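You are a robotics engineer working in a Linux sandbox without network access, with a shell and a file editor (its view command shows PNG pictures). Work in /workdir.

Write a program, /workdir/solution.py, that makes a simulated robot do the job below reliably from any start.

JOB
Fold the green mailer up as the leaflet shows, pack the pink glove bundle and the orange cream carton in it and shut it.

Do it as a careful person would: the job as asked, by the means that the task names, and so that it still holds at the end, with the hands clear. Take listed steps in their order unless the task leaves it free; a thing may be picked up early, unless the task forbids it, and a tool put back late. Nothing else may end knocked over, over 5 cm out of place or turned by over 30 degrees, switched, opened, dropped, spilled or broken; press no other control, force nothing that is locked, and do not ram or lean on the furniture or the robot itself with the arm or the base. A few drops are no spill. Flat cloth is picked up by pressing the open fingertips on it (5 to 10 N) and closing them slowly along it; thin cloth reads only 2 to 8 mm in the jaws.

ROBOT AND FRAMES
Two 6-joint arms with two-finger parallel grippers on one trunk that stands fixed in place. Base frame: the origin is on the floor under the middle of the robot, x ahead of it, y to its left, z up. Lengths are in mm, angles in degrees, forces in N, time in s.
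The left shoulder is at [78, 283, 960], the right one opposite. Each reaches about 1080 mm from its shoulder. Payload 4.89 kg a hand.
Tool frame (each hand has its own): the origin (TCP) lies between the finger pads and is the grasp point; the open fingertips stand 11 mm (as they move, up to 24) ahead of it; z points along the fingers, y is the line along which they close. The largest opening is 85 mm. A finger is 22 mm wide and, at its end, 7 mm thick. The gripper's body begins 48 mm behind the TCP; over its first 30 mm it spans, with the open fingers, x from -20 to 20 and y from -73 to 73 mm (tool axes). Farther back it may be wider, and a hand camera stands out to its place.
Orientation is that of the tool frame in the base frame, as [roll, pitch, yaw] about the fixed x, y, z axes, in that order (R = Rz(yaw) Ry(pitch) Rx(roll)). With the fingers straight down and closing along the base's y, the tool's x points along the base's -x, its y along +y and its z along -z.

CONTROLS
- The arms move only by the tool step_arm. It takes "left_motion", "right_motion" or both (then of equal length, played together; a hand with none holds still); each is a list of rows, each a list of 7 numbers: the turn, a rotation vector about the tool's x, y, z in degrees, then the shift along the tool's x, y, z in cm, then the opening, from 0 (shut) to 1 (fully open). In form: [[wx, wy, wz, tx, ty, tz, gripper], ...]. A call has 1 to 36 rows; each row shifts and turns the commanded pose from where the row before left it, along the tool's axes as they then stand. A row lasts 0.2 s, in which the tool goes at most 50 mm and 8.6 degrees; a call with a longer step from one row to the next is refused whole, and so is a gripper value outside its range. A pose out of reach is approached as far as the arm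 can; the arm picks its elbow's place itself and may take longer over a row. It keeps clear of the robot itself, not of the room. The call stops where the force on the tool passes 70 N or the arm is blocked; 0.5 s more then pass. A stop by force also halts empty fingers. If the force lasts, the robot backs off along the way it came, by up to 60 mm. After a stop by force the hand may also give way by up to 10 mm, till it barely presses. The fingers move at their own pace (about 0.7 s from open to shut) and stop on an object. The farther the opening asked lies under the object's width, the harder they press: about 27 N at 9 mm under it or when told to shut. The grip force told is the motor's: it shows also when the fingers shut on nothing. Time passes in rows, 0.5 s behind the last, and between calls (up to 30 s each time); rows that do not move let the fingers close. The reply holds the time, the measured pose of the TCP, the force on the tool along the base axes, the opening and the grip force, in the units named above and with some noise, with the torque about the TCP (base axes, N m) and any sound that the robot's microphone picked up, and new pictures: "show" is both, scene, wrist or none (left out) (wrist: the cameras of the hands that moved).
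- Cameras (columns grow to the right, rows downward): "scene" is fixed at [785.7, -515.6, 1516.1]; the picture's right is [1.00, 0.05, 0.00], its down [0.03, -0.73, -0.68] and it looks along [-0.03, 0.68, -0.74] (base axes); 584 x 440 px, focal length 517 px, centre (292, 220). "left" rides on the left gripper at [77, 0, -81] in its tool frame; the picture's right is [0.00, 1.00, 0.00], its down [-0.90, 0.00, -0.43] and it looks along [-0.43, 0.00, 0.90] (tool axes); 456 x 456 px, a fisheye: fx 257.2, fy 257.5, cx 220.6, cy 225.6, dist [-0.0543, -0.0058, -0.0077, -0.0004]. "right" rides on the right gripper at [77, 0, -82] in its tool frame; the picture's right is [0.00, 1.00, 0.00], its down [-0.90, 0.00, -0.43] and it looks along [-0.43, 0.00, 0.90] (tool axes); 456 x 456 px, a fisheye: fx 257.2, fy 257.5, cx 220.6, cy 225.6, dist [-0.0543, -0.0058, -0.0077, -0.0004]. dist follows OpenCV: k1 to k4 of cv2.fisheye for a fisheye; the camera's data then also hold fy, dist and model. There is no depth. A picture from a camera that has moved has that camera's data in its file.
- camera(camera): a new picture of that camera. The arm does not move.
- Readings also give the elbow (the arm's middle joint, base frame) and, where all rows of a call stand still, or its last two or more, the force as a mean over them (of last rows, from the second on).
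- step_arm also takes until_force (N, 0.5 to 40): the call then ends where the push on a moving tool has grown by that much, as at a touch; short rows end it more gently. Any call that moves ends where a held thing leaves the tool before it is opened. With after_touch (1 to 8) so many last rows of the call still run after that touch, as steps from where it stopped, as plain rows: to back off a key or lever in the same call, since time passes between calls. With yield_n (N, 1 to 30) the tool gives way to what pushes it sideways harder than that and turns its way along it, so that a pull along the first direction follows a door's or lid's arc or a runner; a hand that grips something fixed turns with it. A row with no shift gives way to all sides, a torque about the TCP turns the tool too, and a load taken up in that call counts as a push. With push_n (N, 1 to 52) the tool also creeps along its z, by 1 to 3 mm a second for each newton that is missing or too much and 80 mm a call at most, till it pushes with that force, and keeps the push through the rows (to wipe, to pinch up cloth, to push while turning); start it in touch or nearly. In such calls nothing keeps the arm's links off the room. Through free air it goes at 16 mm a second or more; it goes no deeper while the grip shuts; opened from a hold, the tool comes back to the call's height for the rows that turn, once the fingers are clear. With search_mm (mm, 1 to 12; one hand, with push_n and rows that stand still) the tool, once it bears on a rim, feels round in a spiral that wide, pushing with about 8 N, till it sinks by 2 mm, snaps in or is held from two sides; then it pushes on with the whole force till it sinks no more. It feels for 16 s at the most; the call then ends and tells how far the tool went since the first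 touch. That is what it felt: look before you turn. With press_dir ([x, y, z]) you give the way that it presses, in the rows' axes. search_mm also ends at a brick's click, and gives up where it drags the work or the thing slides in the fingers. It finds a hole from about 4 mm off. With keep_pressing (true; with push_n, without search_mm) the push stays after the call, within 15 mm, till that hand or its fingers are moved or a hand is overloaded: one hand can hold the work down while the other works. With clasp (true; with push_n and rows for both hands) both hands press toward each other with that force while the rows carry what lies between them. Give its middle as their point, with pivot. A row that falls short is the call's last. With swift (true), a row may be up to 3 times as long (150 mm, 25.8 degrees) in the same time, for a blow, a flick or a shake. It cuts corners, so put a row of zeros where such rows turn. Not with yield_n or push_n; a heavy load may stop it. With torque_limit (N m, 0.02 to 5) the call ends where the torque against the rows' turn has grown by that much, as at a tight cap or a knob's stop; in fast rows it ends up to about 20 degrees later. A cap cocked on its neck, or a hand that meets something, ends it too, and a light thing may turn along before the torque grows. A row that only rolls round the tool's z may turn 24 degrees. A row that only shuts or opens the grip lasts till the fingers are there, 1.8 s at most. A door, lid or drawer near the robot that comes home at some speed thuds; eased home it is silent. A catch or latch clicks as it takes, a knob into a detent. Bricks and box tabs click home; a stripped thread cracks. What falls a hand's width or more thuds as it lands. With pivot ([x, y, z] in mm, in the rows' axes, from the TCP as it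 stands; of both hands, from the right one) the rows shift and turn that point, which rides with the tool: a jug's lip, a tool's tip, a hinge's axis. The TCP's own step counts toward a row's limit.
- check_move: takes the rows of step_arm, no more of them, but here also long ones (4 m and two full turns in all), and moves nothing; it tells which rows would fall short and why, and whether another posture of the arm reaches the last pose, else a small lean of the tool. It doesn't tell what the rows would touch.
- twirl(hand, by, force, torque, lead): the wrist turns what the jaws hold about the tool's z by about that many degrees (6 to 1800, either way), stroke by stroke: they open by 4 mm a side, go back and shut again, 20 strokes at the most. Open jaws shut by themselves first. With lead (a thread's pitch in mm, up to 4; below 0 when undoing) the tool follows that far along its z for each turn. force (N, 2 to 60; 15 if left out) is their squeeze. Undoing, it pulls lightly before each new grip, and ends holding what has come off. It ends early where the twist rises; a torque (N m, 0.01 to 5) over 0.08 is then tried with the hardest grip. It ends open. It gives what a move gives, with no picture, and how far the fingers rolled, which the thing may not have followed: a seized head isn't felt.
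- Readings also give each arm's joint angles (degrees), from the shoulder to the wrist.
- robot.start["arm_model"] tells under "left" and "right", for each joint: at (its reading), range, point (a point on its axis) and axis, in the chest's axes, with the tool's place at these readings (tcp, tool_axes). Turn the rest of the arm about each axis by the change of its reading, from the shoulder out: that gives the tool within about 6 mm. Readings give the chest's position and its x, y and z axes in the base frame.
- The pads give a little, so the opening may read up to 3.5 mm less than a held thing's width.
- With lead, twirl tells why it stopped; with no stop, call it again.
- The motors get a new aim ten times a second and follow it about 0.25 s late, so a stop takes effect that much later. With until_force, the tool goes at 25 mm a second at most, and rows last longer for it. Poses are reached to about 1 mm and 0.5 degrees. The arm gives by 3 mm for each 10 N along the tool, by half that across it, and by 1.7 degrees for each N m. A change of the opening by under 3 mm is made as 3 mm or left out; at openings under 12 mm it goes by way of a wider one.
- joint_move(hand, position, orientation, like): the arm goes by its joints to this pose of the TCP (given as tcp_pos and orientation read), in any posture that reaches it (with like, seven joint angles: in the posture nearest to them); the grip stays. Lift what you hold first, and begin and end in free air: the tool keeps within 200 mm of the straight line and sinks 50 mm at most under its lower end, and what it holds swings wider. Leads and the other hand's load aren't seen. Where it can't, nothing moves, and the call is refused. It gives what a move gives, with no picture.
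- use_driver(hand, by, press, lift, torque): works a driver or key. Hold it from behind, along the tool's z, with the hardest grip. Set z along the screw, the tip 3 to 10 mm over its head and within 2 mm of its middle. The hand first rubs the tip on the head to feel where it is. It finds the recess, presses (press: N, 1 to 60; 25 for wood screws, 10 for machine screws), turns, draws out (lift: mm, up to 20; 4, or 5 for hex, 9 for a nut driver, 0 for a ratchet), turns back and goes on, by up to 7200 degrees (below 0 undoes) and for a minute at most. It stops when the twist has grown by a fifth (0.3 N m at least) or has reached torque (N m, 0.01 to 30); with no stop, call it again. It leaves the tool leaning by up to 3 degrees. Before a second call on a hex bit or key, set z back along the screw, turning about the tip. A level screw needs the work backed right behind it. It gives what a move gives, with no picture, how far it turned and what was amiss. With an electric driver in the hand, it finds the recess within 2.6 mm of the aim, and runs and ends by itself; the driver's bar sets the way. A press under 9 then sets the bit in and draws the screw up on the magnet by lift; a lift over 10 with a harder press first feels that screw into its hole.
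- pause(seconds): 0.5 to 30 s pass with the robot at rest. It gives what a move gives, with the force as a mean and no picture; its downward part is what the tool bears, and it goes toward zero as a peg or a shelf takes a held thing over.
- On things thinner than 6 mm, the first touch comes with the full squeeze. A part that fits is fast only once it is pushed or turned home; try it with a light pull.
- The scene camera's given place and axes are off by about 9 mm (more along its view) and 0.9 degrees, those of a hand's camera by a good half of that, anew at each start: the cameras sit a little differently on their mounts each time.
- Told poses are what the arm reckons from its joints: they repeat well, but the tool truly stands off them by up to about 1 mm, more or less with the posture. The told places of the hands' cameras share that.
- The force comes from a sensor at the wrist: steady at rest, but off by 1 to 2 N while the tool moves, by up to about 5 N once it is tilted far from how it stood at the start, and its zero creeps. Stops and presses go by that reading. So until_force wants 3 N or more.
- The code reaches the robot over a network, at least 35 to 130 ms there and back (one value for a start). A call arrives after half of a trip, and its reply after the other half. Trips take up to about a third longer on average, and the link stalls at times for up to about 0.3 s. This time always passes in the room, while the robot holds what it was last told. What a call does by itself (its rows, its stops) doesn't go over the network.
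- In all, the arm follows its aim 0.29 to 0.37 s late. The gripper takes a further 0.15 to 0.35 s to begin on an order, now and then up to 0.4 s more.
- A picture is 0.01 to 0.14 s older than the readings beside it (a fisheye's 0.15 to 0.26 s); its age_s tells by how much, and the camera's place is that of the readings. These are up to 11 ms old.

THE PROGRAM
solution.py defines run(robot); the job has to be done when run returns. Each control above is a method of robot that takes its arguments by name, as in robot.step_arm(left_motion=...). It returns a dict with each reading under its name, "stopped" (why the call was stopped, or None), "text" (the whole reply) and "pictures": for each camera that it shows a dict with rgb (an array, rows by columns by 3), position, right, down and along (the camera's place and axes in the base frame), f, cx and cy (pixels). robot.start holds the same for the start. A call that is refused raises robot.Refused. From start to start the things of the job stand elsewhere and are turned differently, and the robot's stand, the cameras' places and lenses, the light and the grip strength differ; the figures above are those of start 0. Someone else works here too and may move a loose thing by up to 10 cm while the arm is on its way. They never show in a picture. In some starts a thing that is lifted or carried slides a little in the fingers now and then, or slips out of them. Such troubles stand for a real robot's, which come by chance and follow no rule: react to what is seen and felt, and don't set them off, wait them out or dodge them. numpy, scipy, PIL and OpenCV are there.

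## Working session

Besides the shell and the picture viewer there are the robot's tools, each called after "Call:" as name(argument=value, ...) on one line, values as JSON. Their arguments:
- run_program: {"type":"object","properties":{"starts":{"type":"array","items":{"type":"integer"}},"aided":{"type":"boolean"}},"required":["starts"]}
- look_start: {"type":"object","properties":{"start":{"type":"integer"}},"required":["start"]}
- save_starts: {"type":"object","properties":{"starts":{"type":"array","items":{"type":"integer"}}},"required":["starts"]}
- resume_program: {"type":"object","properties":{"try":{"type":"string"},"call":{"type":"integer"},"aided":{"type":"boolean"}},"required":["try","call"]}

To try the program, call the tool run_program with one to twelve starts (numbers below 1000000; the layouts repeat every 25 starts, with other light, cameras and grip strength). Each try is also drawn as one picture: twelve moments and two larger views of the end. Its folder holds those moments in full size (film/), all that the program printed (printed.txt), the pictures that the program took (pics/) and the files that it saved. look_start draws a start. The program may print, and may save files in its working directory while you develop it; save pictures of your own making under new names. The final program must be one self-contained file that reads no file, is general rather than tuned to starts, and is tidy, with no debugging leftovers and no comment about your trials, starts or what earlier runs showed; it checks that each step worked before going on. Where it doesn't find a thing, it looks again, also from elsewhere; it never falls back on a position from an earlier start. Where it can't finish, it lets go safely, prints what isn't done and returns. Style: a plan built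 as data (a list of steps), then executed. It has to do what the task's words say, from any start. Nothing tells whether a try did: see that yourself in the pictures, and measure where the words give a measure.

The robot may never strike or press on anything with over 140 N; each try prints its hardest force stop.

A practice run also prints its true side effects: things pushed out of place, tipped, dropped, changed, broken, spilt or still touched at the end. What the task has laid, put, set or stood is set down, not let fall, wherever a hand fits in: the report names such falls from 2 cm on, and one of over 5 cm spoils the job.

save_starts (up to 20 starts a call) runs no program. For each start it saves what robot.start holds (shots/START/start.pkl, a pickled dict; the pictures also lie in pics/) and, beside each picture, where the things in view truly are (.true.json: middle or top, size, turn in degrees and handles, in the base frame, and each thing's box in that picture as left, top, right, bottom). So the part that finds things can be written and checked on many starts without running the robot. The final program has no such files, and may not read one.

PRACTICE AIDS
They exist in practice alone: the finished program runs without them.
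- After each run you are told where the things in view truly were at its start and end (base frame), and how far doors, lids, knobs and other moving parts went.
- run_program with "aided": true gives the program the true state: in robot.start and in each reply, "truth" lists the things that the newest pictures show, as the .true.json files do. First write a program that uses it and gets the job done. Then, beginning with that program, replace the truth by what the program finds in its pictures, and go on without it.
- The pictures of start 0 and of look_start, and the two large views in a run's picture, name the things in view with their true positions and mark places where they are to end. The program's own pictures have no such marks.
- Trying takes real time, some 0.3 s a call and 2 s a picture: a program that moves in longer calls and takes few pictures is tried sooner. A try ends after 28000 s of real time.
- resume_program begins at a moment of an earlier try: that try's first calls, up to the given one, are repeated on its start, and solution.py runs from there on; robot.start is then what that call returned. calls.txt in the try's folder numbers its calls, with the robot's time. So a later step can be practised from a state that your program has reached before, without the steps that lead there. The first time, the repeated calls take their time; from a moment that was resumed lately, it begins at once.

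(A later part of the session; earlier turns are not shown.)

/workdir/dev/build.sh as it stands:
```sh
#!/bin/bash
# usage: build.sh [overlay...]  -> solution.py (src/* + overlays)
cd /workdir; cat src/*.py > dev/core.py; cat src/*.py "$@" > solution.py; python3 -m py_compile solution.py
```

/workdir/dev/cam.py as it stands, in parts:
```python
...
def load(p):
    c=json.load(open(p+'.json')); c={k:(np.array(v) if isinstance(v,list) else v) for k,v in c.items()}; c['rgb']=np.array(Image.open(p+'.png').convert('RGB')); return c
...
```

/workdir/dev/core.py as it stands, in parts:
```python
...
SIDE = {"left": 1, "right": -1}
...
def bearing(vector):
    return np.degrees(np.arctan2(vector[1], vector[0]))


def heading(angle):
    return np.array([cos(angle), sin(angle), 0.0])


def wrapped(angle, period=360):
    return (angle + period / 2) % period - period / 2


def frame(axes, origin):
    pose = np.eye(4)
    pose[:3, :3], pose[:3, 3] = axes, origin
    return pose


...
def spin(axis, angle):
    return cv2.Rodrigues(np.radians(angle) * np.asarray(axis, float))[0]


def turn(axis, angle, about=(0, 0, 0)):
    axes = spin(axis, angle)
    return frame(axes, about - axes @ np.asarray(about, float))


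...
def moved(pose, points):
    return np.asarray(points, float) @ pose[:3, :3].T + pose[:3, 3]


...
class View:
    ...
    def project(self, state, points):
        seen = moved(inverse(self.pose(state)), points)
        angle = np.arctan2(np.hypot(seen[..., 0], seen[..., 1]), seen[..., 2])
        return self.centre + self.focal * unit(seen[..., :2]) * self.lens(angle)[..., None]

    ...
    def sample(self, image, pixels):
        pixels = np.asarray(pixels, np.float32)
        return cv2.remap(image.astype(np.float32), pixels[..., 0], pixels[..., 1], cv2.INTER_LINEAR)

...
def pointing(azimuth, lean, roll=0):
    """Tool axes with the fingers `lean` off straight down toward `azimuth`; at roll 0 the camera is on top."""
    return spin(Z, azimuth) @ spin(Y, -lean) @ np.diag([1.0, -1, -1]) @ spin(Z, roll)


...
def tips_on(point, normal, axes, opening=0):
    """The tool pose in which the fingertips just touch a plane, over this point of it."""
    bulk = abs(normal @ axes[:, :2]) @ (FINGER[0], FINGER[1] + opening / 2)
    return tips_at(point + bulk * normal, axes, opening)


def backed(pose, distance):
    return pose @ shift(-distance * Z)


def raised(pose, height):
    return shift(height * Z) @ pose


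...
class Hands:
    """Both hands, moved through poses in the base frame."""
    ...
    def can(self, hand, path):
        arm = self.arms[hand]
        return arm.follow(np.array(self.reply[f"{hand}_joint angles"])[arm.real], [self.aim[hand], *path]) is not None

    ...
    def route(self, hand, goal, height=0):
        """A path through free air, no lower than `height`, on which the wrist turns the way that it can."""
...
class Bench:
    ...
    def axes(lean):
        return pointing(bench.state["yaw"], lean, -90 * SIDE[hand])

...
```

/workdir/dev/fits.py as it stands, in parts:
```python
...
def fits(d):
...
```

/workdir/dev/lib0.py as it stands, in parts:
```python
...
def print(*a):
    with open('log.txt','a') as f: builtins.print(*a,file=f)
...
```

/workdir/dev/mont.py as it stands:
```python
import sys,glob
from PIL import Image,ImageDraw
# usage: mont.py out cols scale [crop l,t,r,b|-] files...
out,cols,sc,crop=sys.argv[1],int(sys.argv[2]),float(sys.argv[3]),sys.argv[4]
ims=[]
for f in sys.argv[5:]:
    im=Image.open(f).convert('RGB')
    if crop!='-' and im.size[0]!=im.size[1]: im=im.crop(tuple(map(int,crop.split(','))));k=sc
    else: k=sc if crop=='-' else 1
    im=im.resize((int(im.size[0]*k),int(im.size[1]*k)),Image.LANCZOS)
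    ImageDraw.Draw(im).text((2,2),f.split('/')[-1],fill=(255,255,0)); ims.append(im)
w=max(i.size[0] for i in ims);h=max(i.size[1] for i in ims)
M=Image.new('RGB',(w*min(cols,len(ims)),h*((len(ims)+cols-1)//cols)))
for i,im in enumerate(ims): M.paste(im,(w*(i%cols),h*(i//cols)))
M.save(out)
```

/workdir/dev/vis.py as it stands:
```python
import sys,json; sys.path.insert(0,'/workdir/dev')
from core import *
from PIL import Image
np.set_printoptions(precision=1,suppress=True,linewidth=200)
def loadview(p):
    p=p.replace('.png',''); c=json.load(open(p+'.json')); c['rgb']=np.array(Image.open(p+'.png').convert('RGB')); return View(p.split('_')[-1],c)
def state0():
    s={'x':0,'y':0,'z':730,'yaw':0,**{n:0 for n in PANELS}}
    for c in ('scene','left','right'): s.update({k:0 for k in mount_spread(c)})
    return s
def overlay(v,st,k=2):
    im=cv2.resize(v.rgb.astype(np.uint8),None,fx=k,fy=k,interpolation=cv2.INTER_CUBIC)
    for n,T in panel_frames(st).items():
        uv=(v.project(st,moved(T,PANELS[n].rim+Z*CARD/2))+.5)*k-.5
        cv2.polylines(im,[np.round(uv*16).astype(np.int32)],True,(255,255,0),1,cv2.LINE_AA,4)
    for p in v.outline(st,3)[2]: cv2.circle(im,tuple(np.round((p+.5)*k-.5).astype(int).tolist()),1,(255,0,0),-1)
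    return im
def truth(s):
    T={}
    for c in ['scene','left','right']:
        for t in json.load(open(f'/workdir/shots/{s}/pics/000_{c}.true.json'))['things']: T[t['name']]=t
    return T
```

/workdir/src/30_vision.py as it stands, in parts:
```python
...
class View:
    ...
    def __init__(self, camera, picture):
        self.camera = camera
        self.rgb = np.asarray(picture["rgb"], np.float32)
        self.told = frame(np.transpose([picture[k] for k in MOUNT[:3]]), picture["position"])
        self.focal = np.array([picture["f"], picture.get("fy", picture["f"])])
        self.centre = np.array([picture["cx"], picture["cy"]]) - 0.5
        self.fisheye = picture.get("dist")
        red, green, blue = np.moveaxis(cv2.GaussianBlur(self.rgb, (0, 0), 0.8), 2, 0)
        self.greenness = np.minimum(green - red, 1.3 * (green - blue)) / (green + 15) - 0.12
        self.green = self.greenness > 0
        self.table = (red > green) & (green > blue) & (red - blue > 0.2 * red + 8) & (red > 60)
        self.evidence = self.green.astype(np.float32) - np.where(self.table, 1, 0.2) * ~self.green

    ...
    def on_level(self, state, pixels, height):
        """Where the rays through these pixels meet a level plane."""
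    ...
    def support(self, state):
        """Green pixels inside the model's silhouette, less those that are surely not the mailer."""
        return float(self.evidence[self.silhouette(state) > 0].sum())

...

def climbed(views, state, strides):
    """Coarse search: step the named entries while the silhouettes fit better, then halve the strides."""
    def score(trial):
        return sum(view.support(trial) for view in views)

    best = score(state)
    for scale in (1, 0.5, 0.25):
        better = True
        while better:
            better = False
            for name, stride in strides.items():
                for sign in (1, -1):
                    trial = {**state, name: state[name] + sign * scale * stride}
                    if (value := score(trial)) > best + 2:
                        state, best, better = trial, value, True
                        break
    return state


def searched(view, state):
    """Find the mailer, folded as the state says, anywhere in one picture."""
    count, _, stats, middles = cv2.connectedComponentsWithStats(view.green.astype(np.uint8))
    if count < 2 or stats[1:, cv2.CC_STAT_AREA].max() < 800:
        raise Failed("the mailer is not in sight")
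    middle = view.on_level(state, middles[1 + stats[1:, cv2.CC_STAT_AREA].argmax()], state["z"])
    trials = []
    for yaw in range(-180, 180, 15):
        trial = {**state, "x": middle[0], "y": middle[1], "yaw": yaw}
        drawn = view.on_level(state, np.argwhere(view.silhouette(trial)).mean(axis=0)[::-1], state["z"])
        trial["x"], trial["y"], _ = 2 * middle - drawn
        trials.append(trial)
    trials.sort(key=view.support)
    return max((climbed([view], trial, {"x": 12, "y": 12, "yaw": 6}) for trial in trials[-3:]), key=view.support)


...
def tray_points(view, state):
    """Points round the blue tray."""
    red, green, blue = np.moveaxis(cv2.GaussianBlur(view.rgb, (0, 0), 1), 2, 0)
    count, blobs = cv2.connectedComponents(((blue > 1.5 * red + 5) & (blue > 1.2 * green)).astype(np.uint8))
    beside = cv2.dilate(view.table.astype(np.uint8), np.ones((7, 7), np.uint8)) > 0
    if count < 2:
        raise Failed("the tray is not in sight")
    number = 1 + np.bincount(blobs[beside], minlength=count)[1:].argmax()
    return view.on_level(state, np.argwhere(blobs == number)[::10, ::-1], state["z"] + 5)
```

```bash
cd /workdir
cat > tmp/g.py <<'E'
import sys; sys.path.insert(0,'/workdir/dev')
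from vis import *
ims=[]
for n in range(25):
    T=truth(n); a,b=T['pink glove bundle'],T['orange cream carton']; m=T['green mailer']
    d=lambda t,y:np.hypot(t['centre'][0]-60,t['centre'][1]-y)
    print(n,[int(v) for v in m['centre'][:2]],[int(v) for v in a['centre'][:2]],int(a['yaw']),'R%.0f L%.0f'%(d(a,-420),d(a,420)),[int(v) for v in b['centre'][:2]],int(b['yaw']),'R%.0f L%.0f'%(d(b,-420),d(b,420)), '' if n else (a['size'],b['size'],[k for k in T if 'green' not in k]), '' if (a['size'],b['size'])==(truth(0)[a['name']]['size'],truth(0)[b['name']]['size']) else 'DIFF')
    v=loadview(f'shots/{n}/pics/000_scene.png'); u,w=v.project(state0(),(np.array(a['centre'])+b['centre'])/2).astype(int)
    im=np.pad(v.rgb,((100,100),(100,100),(0,0)))[w+20:w+180,u+10:u+190]; ims.append(im.astype(np.uint8))
Image.fromarray(np.vstack([np.hstack(ims[i:i+6]) for i in range(0,24,6)])).save('tmp/a.png')
E
python3 tmp/g.py
```

```text
0 [689, 137] [911, -111] -42 R905 L1003 [1005, -8] -42 R1031 L1037 ([52.0, 100.0, 18.0], [40.0, 110.0, 19.0], ['pink glove bundle', 'orange cream carton']) 
1 [736, 206] [964, -30] -39 R985 L1010 [1052, 79] -39 R1110 L1049  
2 [679, 85] [915, -111] -45 R909 L1006 [1014, -12] -45 R1038 L1047  
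3 [689, 46] [941, -211] -46 R905 L1084 [1042, -114] -46 R1029 L1118  
4 [752, 133] [985, -108] -153 R976 L1065 [1049, -232] -153 R1007 L1185  
5 [700, 96] [1071, -181] 44 R1039 L1176 [974, -81] 44 R975 L1042  
6 [665, 158] [915, -111] -45 R909 L1006 [1014, -12] -45 R1038 L1047  
7 [709, 137] [880, -146] -45 R865 L996 [979, -47] -45 R992 L1031  
8 [720, 89] [922, -120] -44 R913 L1017 [1020, -20] -44 R1040 L1056  
9 [628, 78] [904, -176] -37 R879 L1033 [988, -64] -37 R994 L1047  
10 [491, -284] [490, -647] 168 R486 L1150 [460, -784] 168 R541 L1269  
11 [660, 149] [916, -117] -38 R908 L1010 [1003, -7] -38 R1029 L1035  
12 [513, -313] [510, -646] -89 R504 L1157 [650, -645] -89 R631 L1218  
13 [686, 46] [880, -217] -45 R845 L1038 [979, -118] -45 R967 L1065  
14 [692, 109] [896, -92] -47 R898 L980 [998, 5] -47 R1030 L1026  
15 [658, 117] [875, -170] -111 R852 L1006 [1005, -221] -111 R966 L1142  
16 [737, 233] [921, -48] -44 R938 L980 [1017, 53] -44 R1068 L1025  
17 [740, 288] [915, 31] -45 R967 L939 [1014, 130] -45 R1101 L997  
18 [686, 81] [914, -154] -121 R894 L1029 [1033, -227] -121 R992 L1168  
19 [672, 123] [915, -111] -45 R909 L1006 [1014, -12] -45 R1038 L1047  
20 [638, 139] [899, -100] -46 R898 L987 [1000, -3] -46 R1028 L1031  
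21 [584, -276] [566, -656] -84 R558 L1189 [705, -642] -84 R682 L1243  
22 [484, -318] [469, -625] -90 R457 L1122 [609, -625] -90 R586 L1180  
23 [735, 59] [915, -181] -45 R888 L1045 [1014, -82] -45 R1012 L1078  
24 [486, -285] [519, -636] -91 R507 L1151 [659, -638] -91 R637 L1216  
```

View /workdir/tmp/a.png

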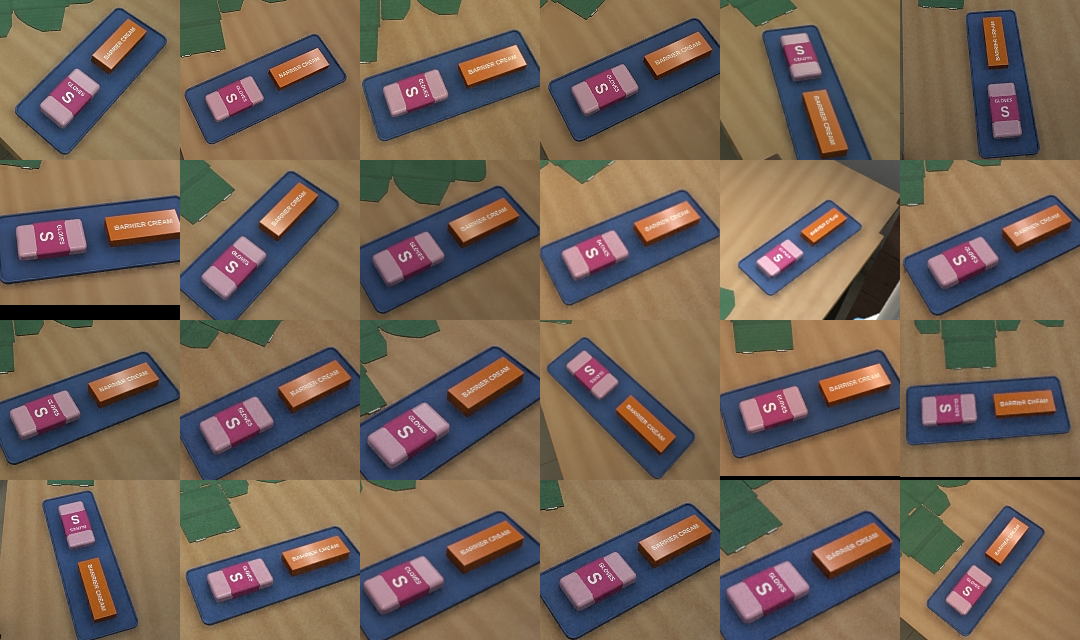

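```bash
cd /workdir; cat > tmp/g.py <<'E'
import sys,glob; sys.path.insert(0,'/workdir/dev')
from vis import *
# colour statistics: table median, carton, pink
for n in range(25):
  out=[]
  for c in ('scene','right'):
    v=loadview(f'shots/{n}/pics/000_{c}.png'); J={t['name']:t for t in json.load(open(f'shots/{n}/pics/000_{c}.true.json'))['things']}
    r,g,b=np.moveaxis(cv2.GaussianBlur(v.rgb,(0,0),1),2,0); q=(r-g)/(r+10); w=(g-b)/(r+10)
    s=f'{c[0]} tab q{np.percentile(q[v.table],[50,97])*100} w{np.percentile(w[v.table],[3,50])*100}'
    for k in ('orange cream carton','pink glove bundle'):
        if k in J:
            key=[x for x in J[k] if 'box' in x][0]; l,t,R,B=[int(max(0,x)) for x in J[k][key]]; m=np.zeros_like(v.table); m[t:B,l:R]=1
            m&=(r>b)&((q>0.33)&(w>0.05) if k[0]=='o' else (w<0.02))
            if m.sum()>20: s+=f' {k[0]} q{np.percentile(q[m],[15,50])*100} w{np.percentile(w[m],[15,85])*100}'
    out.append(s)
  np.set_printoptions(precision=0)
  if n%2==1: print(n,*[o.replace('.','').replace('  ',' ') for o in out],sep=' | ')
E
python3 tmp/g.py; python3 dev/mont.py tmp/a.png 3 0.8 - $(ls runs/023_start14/pics/*.png | tail -3) shots/3/pics/000_right.png shots/12/pics/000_right.png shots/5/pics/000_right.png
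```

```text
1 | s tab q[19 23] w[16 22] o q[36 41] w[17 27] p q[22 29] w[-23 -5] | r tab q[18 23] w[10 22] o q[35 39] w[18 28] p q[20 30] w[-24 -7]
3 | s tab q[18 20] w[21 24] o q[35 38] w[20 24] p q[20 27] w[-24 -5] | r tab q[13 16] w[20 24] o q[35 39] w[23 32] p q[15 27] w[-25 -7]
5 | s tab q[15 18] w[18 21] o q[37 43] w[25 35] p q[18 26] w[-28 -10] | r tab q[16 19] w[16 20] o q[35 40] w[22 30] p q[18 33] w[-30 -12]
7 | s tab q[16 18] w[20 23] o q[35 39] w[20 28] p q[17 22] w[-26 -7] | r tab q[17 22] w[ 9 22] o q[36 42] w[24 33] p q[19 28] w[-25 -7]
9 | s tab q[18 22] w[16 22] o q[35 39] w[17 24] p q[22 25] w[-24 -5] | r tab q[16 23] w[12 23] o q[36 42] w[23 32] p q[19 29] w[-23 -5]
11 | s tab q[19 21] w[18 21] o q[35 39] w[17 25] p q[21 24] w[-26 -7] | r tab q[16 21] w[ 8 21] o q[36 42] w[22 31] p q[18 30] w[-27 -9]
13 | s tab q[18 21] w[18 21] o q[35 38] w[18 24] p q[20 25] w[-26 -8] | r tab q[15 19] w[16 22] o q[36 41] w[23 32] p q[17 27] w[-27 -8]
15 | s tab q[17 21] w[20 23] o q[39 45] w[23 33] p q[21 26] w[-24 -5] | r tab q[15 22] w[10 22] o q[36 42] w[23 36] p q[15 25] w[-25 -6]Traceback (most recent call last):
  File "/workdir/tmp/g.py", line 12, in <module>
    key=[x for x in J[k] if 'box' in x][0]; l,t,R,B=[int(max(0,x)) for x in J[k][key]]; m=np.zeros_like(v.table); m[t:B,l:R]=1
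        ~~~~~~~~~~~~~~~~~~~~~~~~~~~~~~~^^^
IndexError: list index out of range
```

View /workdir/tmp/a.png

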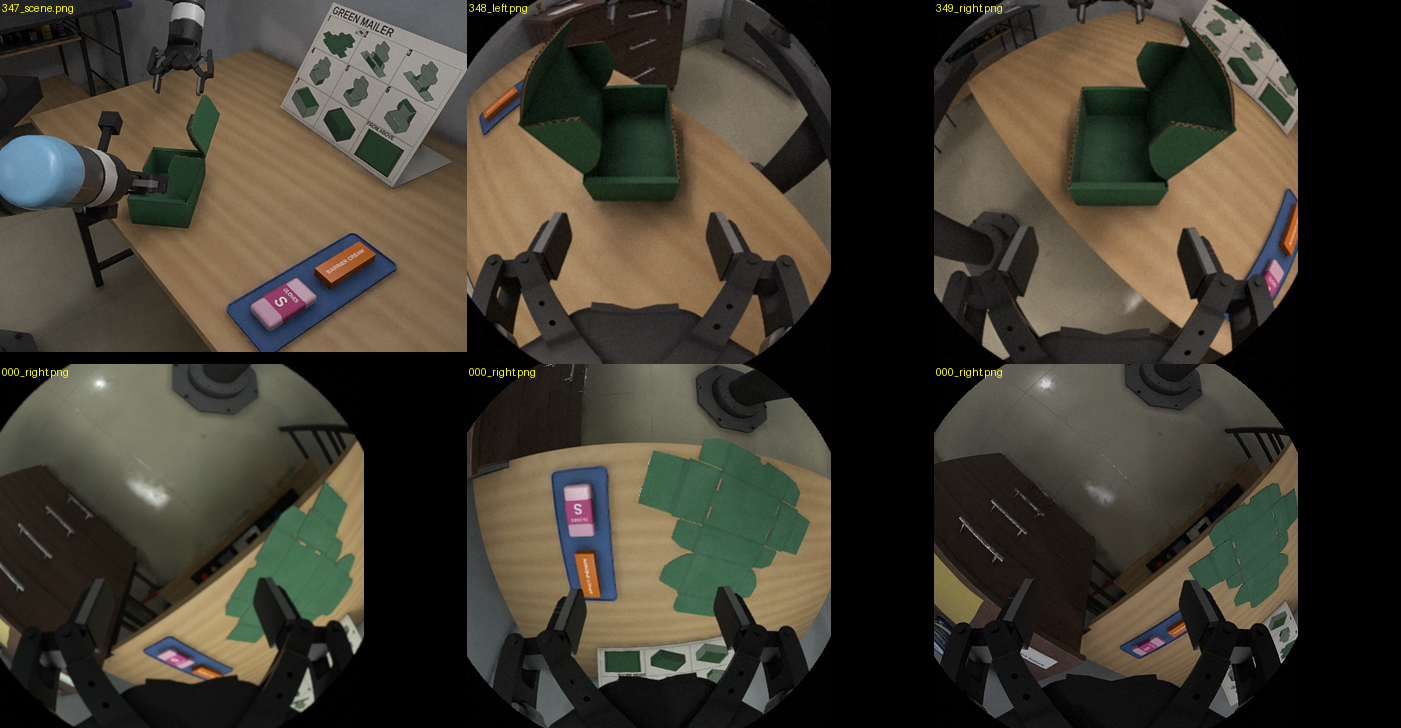

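```bash
cd /workdir; python3 - <<'E'
p='src/30_vision.py'; s=open(p).read()
s=s.replace('''def climbed(views, state, strides):
    """Coarse search: step the named entries while the silhouettes fit better, then halve the strides."""
    def score(trial):
        return sum(view.support(trial) for view in views)

    best = score(state)
    for scale in (1, 0.5, 0.25):''','''def improved(score, state, strides, scales=(1, 0.5, 0.25)):
    """Step the named entries of the state while the score grows, with ever shorter strides."""
    best = score(state)
    for scale in scales:''')
s=s.replace('''def searched(view, state):''','''def climbed(views, state, strides):
    """Coarse search for the silhouettes that cover the green best."""
    return improved(lambda trial: sum(view.support(trial) for view in views), state, strides)


def searched(view, state):''')
s+='''class Good:
    """A flat thing to be packed. Its frame lies in the middle of its underside, with x along its length."""

    def __init__(self, name, size, colour):
        self.name, self.colour = name, colour
        self.length, self.width, self.height = size
        ticks = np.linspace(-0.5, 0.5, 5)
        self.points = np.array([(x, y, z) for x in ticks for y in ticks for z in (0, 1)]) * size

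    def pixels(self, view):
        red, green, blue = np.moveaxis(cv2.GaussianBlur(view.rgb, (0, 0), 1), 2, 0)
        redness, yellowness = (red - green) / (red + 10), (green - blue) / (red + 10)
        if self.colour == "pink":
            mask = (redness > 0.08) & (yellowness < -0.01) & (red > 0.95 * blue) & (red > 35)
        else:
            wood = np.median(np.r_[redness[view.table & (redness < 0.28)], 0.2])
            mask = (redness > wood + 0.1) & (yellowness > 0.1) & (red > 50)
        mask = cv2.morphologyEx(mask.astype(np.uint8), cv2.MORPH_OPEN, np.ones((3, 3), np.uint8))
        return cv2.morphologyEx(mask, cv2.MORPH_CLOSE, np.ones((9, 9), np.uint8))

    def silhouette(self, view, state, pose):
        hull = cv2.convexHull(np.round(16 * view.project(state, moved(pose, self.points))).astype(np.int32))
        return cv2.fillConvexPoly(np.zeros(view.green.shape, np.uint8), hull, 1, shift=4) > 0

    def found(self, view, state, level):
        """Its pose if it lies flat at this height, and the share of it that the picture bears out."""
        def pose(place):
            return frame(spin(Z, place["yaw"]), (place["x"], place["y"], level))

        best = None, 0
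        outlines, _ = cv2.findContours(self.pixels(view), cv2.RETR_EXTERNAL, cv2.CHAIN_APPROX_NONE)
        for outline in sorted(outlines, key=cv2.contourArea)[-3:]:
            blob = cv2.fillConvexPoly(np.zeros(view.green.shape, np.uint8), cv2.convexHull(outline), 1) > 0
            evidence = np.where(blob, 1, np.where(view.blue | view.green, -1, -0.2))
            rim = view.on_level(state, outline[:, 0], level + self.height / 2)
            (x, y), (a, b), yaw = cv2.minAreaRect(rim[:, :2].astype(np.float32))
            place = improved(lambda trial: evidence[self.silhouette(view, state, pose(trial))].sum(),
                             {"x": x, "y": y, "yaw": yaw + 90 * (b > a)}, {"x": 1, "y": 1, "yaw": 1}, (4, 2, 1, 0.5))
            drawn = self.silhouette(view, state, pose(place))
            if (share := (drawn & blob).sum() / ((drawn | blob).sum() + 20)) > best[1]:
                best = pose(place), share
        return best


GLOVES = Good("pink glove bundle", (100, 52, 18), "pink")
CARTON = Good("orange cream carton", (110, 40, 19), "orange")


'''
s=s.replace('''        self.table = (red''','''        self.blue = (blue > 1.5 * red + 5) & (blue > 1.2 * green)
        self.table = (red''')
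s=s.replace('''    red, green, blue = np.moveaxis(cv2.GaussianBlur(view.rgb, (0, 0), 1), 2, 0)
    count, blobs = cv2.connectedComponents(((blue > 1.5 * red + 5) & (blue > 1.2 * green)).astype(np.uint8))''','''    count, blobs = cv2.connectedComponents(view.blue.astype(np.uint8))''')
open(p,'w').write(s)
E
dev/build.sh dev/aid.py; cat > tmp/g.py <<'E'
import sys,glob,time; sys.path.insert(0,'/workdir/dev')
from fits import *
np.set_printoptions(precision=0)
def rep(v,st,T):
    o=''
    for g in (GLOVES,CARTON):
        p,sh=g.found(v,st,734); t=T[g.name]
        o+=' %.2f'%sh+('' if p is None else '(%.0f,%.0f,%.0f)'%(*(p[:2,3]-t['centre'][:2]),wrapped(bearing(p[:,0])-t['yaw']-90,180)))
    return o
print(*[f'{n}:'+rep(loadview(f'shots/{n}/pics/000_scene.png'),state0(),truth(n)) for n in range(25)],sep=' | ')
for n,ps,st in fits('runs/023_start14')[::5]: print(n,[rep(loadview(p),st,truth(14)) for p in ps])
E
time python3 tmp/g.py
cat > tmp/r.py <<'E'
import sys,glob,time; sys.path.insert(0,'/workdir/dev')
from fits import *
class R: pass
for n in range(25):
    r=R(); r.start=pickle.load(open(f'shots/{n}/start.pkl','rb')); H=Hands(r); T=truth(n); o=[]
    for g in (GLOVES,CARTON):
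        t=T[g.name]; P=frame(spin(Z,t['yaw']+90),[*t['centre'][:2],734]); res=[]
        for h in SIDE:
            way=P[:3,3]-H.arms[h].base; Q=P if way@P[:3,0]>0 else P@turn(Z,180); sg=np.sign(way@Q[:3,1])
            for cant,lean in sorted([(c,l) for c in (0,10,20) for l in (0,15,30,45,55,62)],key=lambda x:x[0]*4+x[1]):
                ok=[roll for roll in (0,180) if (lean<35 or roll==0) and (G:=Q@tips_on(5*Z,Z,spin(X,sg*cant)@pointing(0,lean,roll))) is not None and (p:=H.route(h,raised(backed(G,70),30))) and H.can(h,p+[G,raised(G,20)])]
                if ok: res.append(f'{h[0]}{lean}/{cant}'); break
        o.append(' '.join(res) or 'NONE')
    print(n,*o,sep=' | ',end=' ;  ')
E
time python3 tmp/r.py
```

```text
0: 0.87(9,21,2) 0.90(11,24,-1) | 1: 0.86(-4,-5,0) 0.66(-5,-9,0) | 2: 0.94(3,5,0) 0.83(3,5,1) | 3: 0.89(14,22,-0) 0.90(15,24,-1) | 4: 0.80(4,-12,-1) 0.86(2,-10,-0) | 5: 0.90(6,20,-0) 0.91(3,26,-1) | 6: 0.93(-1,15,-1) 0.89(2,17,-1) | 7: 0.91(-14,6,0) 0.72(-5,17,1) | 8: 0.86(-6,1,-1) 0.87(-7,1,0) | 9: 0.87(0,5,0) 0.84(-2,6,3) | 10: 0.79(12,13,-1) 0.81(13,15,-0) | 11: 0.87(16,1,1) 0.88(17,1,-1) | 12: 0.88(-6,8,-3) 0.89(-5,8,-1) | 13: 0.90(10,-5,1) 0.90(11,-0,1) | 14: 0.87(-2,-14,1) 0.90(-1,-13,1) | 15: 0.87(-28,-7,-0) 0.90(-25,-5,1) | 16: 0.91(2,8,1) 0.77(0,9,1) | 17: 0.89(2,-13,-1) 0.88(1,-13,-0) | 18: 0.84(-16,4,-1) 0.93(-16,3,-0) | 19: 0.83(17,-8,1) 0.87(15,-5,1) | 20: 0.88(-7,-9,-1) 0.91(-6,-4,1) | 21: 0.88(10,-0,1) 0.88(13,-2,-1) | 22: 0.85(-9,-11,0) 0.85(-9,-11,0) | 23: 0.92(-6,-7,-2) 0.48(-17,-20,1) | 24: 0.82(-9,-11,2) 0.84(-12,-10,0)
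218 [' 0.87(0,1,3) 0.88(2,3,1)', ' 0.05(92,-16,81) 0.89(6,-6,1)', ' 0.58(37,-5,-90) 0.91(10,0,2)']
268 [' 0.87(0,3,1) 0.87(-0,3,1)', ' 0.90(7,-6,-1) 0.89(4,-4,3)', ' 0.52(38,-5,89) 0.92(10,-1,0)']
0 | l0/20 r0/0 | r30/0 ;  1 | l15/20 r30/0 | NONE ;  2 | l0/20 r0/0 | r30/0 ;  3 | r0/0 | r30/0 ;  4 | l45/10 r0/20 | r0/20 ;  5 | r30/20 | l45/0 r45/0 ;  6 | l0/20 r0/0 | r30/0 ;  7 | l0/20 r0/0 | r30/0 ;  8 | r0/0 | r45/0 ;  9 | r0/0 | r30/0 ;  10 | r0/0 | r0/0 ;  11 | l0/20 r0/0 | r30/0 ;  12 | r0/0 | r0/0 ;  13 | r0/0 | r15/0 ;  14 | l15/10 r0/0 | l30/20 r30/0 ;  15 | l30/0 r0/0 | r15/0 ;  16 | l15/10 r15/0 | l30/20 r45/0 ;  17 | l15/0 r15/0 | l30/10 ;  18 | l30/0 r0/0 | r30/0 ;  19 | l0/20 r0/0 | r30/0 ;  20 | l0/20 r0/0 | r30/0 ;  21 | r0/0 | r0/0 ;  22 | r0/0 | r0/0 ;  23 | r0/0 | r30/0 ;  24 | r0/0 | r0/0 ;  
real	0m1.339s
user	0m1.375s
sys	0m0.127s

real	0m21.968s
user	0m22.063s
sys	0m0.060s
```

```bash
cd /workdir; cat > tmp/r.py <<'E'
import sys,glob,time; sys.path.insert(0,'/workdir/dev')
from fits import *
class R: pass
r=R(); r.start=pickle.load(open(f'shots/1/start.pkl','rb')); H=Hands(r)
for h,b in (('right',25),('left',-20)):
  for az in (0,30,-30,60,-60,90,-90):
    o=[]
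    for lean in (0,15,30,45,55,62):
        d=860
        while H.can(h,[tips_on(H.arms[h].base*(1,1,0)+heading(b)*d+739*Z,Z,pointing(b+az,lean,0))]) or H.route(h,tips_on(H.arms[h].base*(1,1,0)+heading(b)*d+739*Z,Z,pointing(b+az,lean,0))): d+=10
        o.append(d-10)
    print(h,az,o)
print(H.arms['right'].limits.T, H.arms['right'].points.round(), H.arms['right'].axes.round(2))
for n in (1,4,5,16,17,18):
    r=R(); r.start=pickle.load(open(f'shots/{n}/start.pkl','rb')); H=Hands(r); T=truth(n); o=[]
    for g in (GLOVES,CARTON):
        t=T[g.name]; P=frame(spin(Z,t['yaw']+90),[*t['centre'][:2],734]); res=[]
        for h in SIDE:
            way=P[:3,3]-H.arms[h].base; Q=P if way@P[:3,0]>0 else P@turn(Z,180); sg=np.sign(way@Q[:3,1])
            for cant,lean,off in sorted([(c,l,f) for c in (0,8) for l in (0,15,30,45,55,62) for f in (0,20,35)],key=lambda x:x[0]*4+x[1]+x[2]):
                ok=[roll for roll in (0,180) if (lean<35 or roll==0) and (G:=Q@tips_on(5*Z-off*X,Z,spin(X,sg*cant)@pointing(0,lean,roll))) is not None and (p:=H.route(h,raised(backed(G,70),30))) and H.can(h,p+[G,raised(G,20)])]
                if ok: res.append(f'{h[0]}{lean}/{cant}/{off}'); break
        o.append(' '.join(res) or 'NONE')
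    print(n,*o,sep=' | ',end=' ;  ')
E
time python3 tmp/r.py
```

```text
right 0 [850, 890, 870, 850, 850, 850]
right 30 [920, 980, 1030, 1060, 1060, 1060]
right -30 [920, 980, 1020, 1050, 1050, 1050]
right 60 [920, 950, 980, 1000, 1000, 1000]
right -60 [920, 950, 980, 990, 990, 980]
right 90 [920, 920, 910, 900, 880, 870]
right -90 [920, 920, 910, 900, 890, 890]
left 0 [850, 890, 870, 850, 850, 850]
left 30 [920, 980, 1020, 1050, 1050, 1050]
left -30 [920, 980, 1030, 1060, 1060, 1060]
left 60 [920, 950, 980, 990, 990, 980]
left -60 [920, 950, 980, 1000, 1000, 1000]
left 90 [920, 920, 910, 900, 890, 890]
left -90 [920, 920, 910, 900, 880, 870]
[[-170.  -95.    2.  -66. -170. -175.]
 [ 170.  112.  164.  273.  170.  175.]] [[  60. -420.    0.]
 [  25. -286.    0.]
 [ 106. -401.  422.]
 [ 474. -304.  328.]
 [ 442. -181.  328.]
 [ 538. -156.  228.]] [[ 0.   0.   1. ]
 [-0.2  1.   0. ]
 [-0.2  1.   0. ]
 [ 0.2 -1.   0. ]
 [-1.  -0.2 -0. ]
 [ 0.   0.  -1. ]]
1 | r30/0/0 | r55/8/35 ;  4 | l45/0/20 | NONE ;  5 | NONE | l45/0/0 r45/0/0 ;  16 | l30/8/0 r15/0/0 | r45/0/0 ;  17 | l15/0/0 r15/0/0 | l30/8/0 r55/0/20 ;  18 | l30/0/0 r0/0/0 | r30/0/0 ;  
real	0m18.770s
user	0m18.904s
sys	0m0.024s
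```

```bash
cd /workdir; cat dev/edges.json; cat > tmp/top.py <<'E'
import sys; sys.path.insert(0,'/workdir/dev')
from vis import *
ims=[]
for n in map(int,sys.argv[1:]):
    xs=np.arange(1400,-100,-4.); ys=np.arange(900,-1000,-4.); G=np.stack([*np.meshgrid(xs,ys,indexing='ij'),np.full((len(xs),len(ys)),730.)],-1)
    im=np.zeros(G.shape,np.uint8)
    for c in ('right','left','scene'):
        v=loadview(f'shots/{n}/pics/000_{c}.png'); s=v.sample(v.rgb,v.project(state0(),G)); t=v.sample(v.table|v.green|v.blue,v.project(state0(),G))>.5
        m=((im.sum(2)<30)&(s.sum(2)>30))|t; im[m]=s[m]
    for y in (420,-420):
        c=(int((900-y)/4),int((1400-60)/4)); cv2.circle(im,c,920//4,(255,255,0),1); cv2.circle(im,c,4,(255,0,0),-1)
    cv2.putText(im,str(n),(5,20),0,.7,(255,255,255),2); ims.append(im)
Image.fromarray(np.vstack([np.hstack(ims[i:i+3]) for i in range(0,len(ims),3)])).save('tmp/a.png')
E
python3 tmp/top.py 17 16 1 15 10 21
```

```text
cat: dev/edges.json: No such file or directory
```

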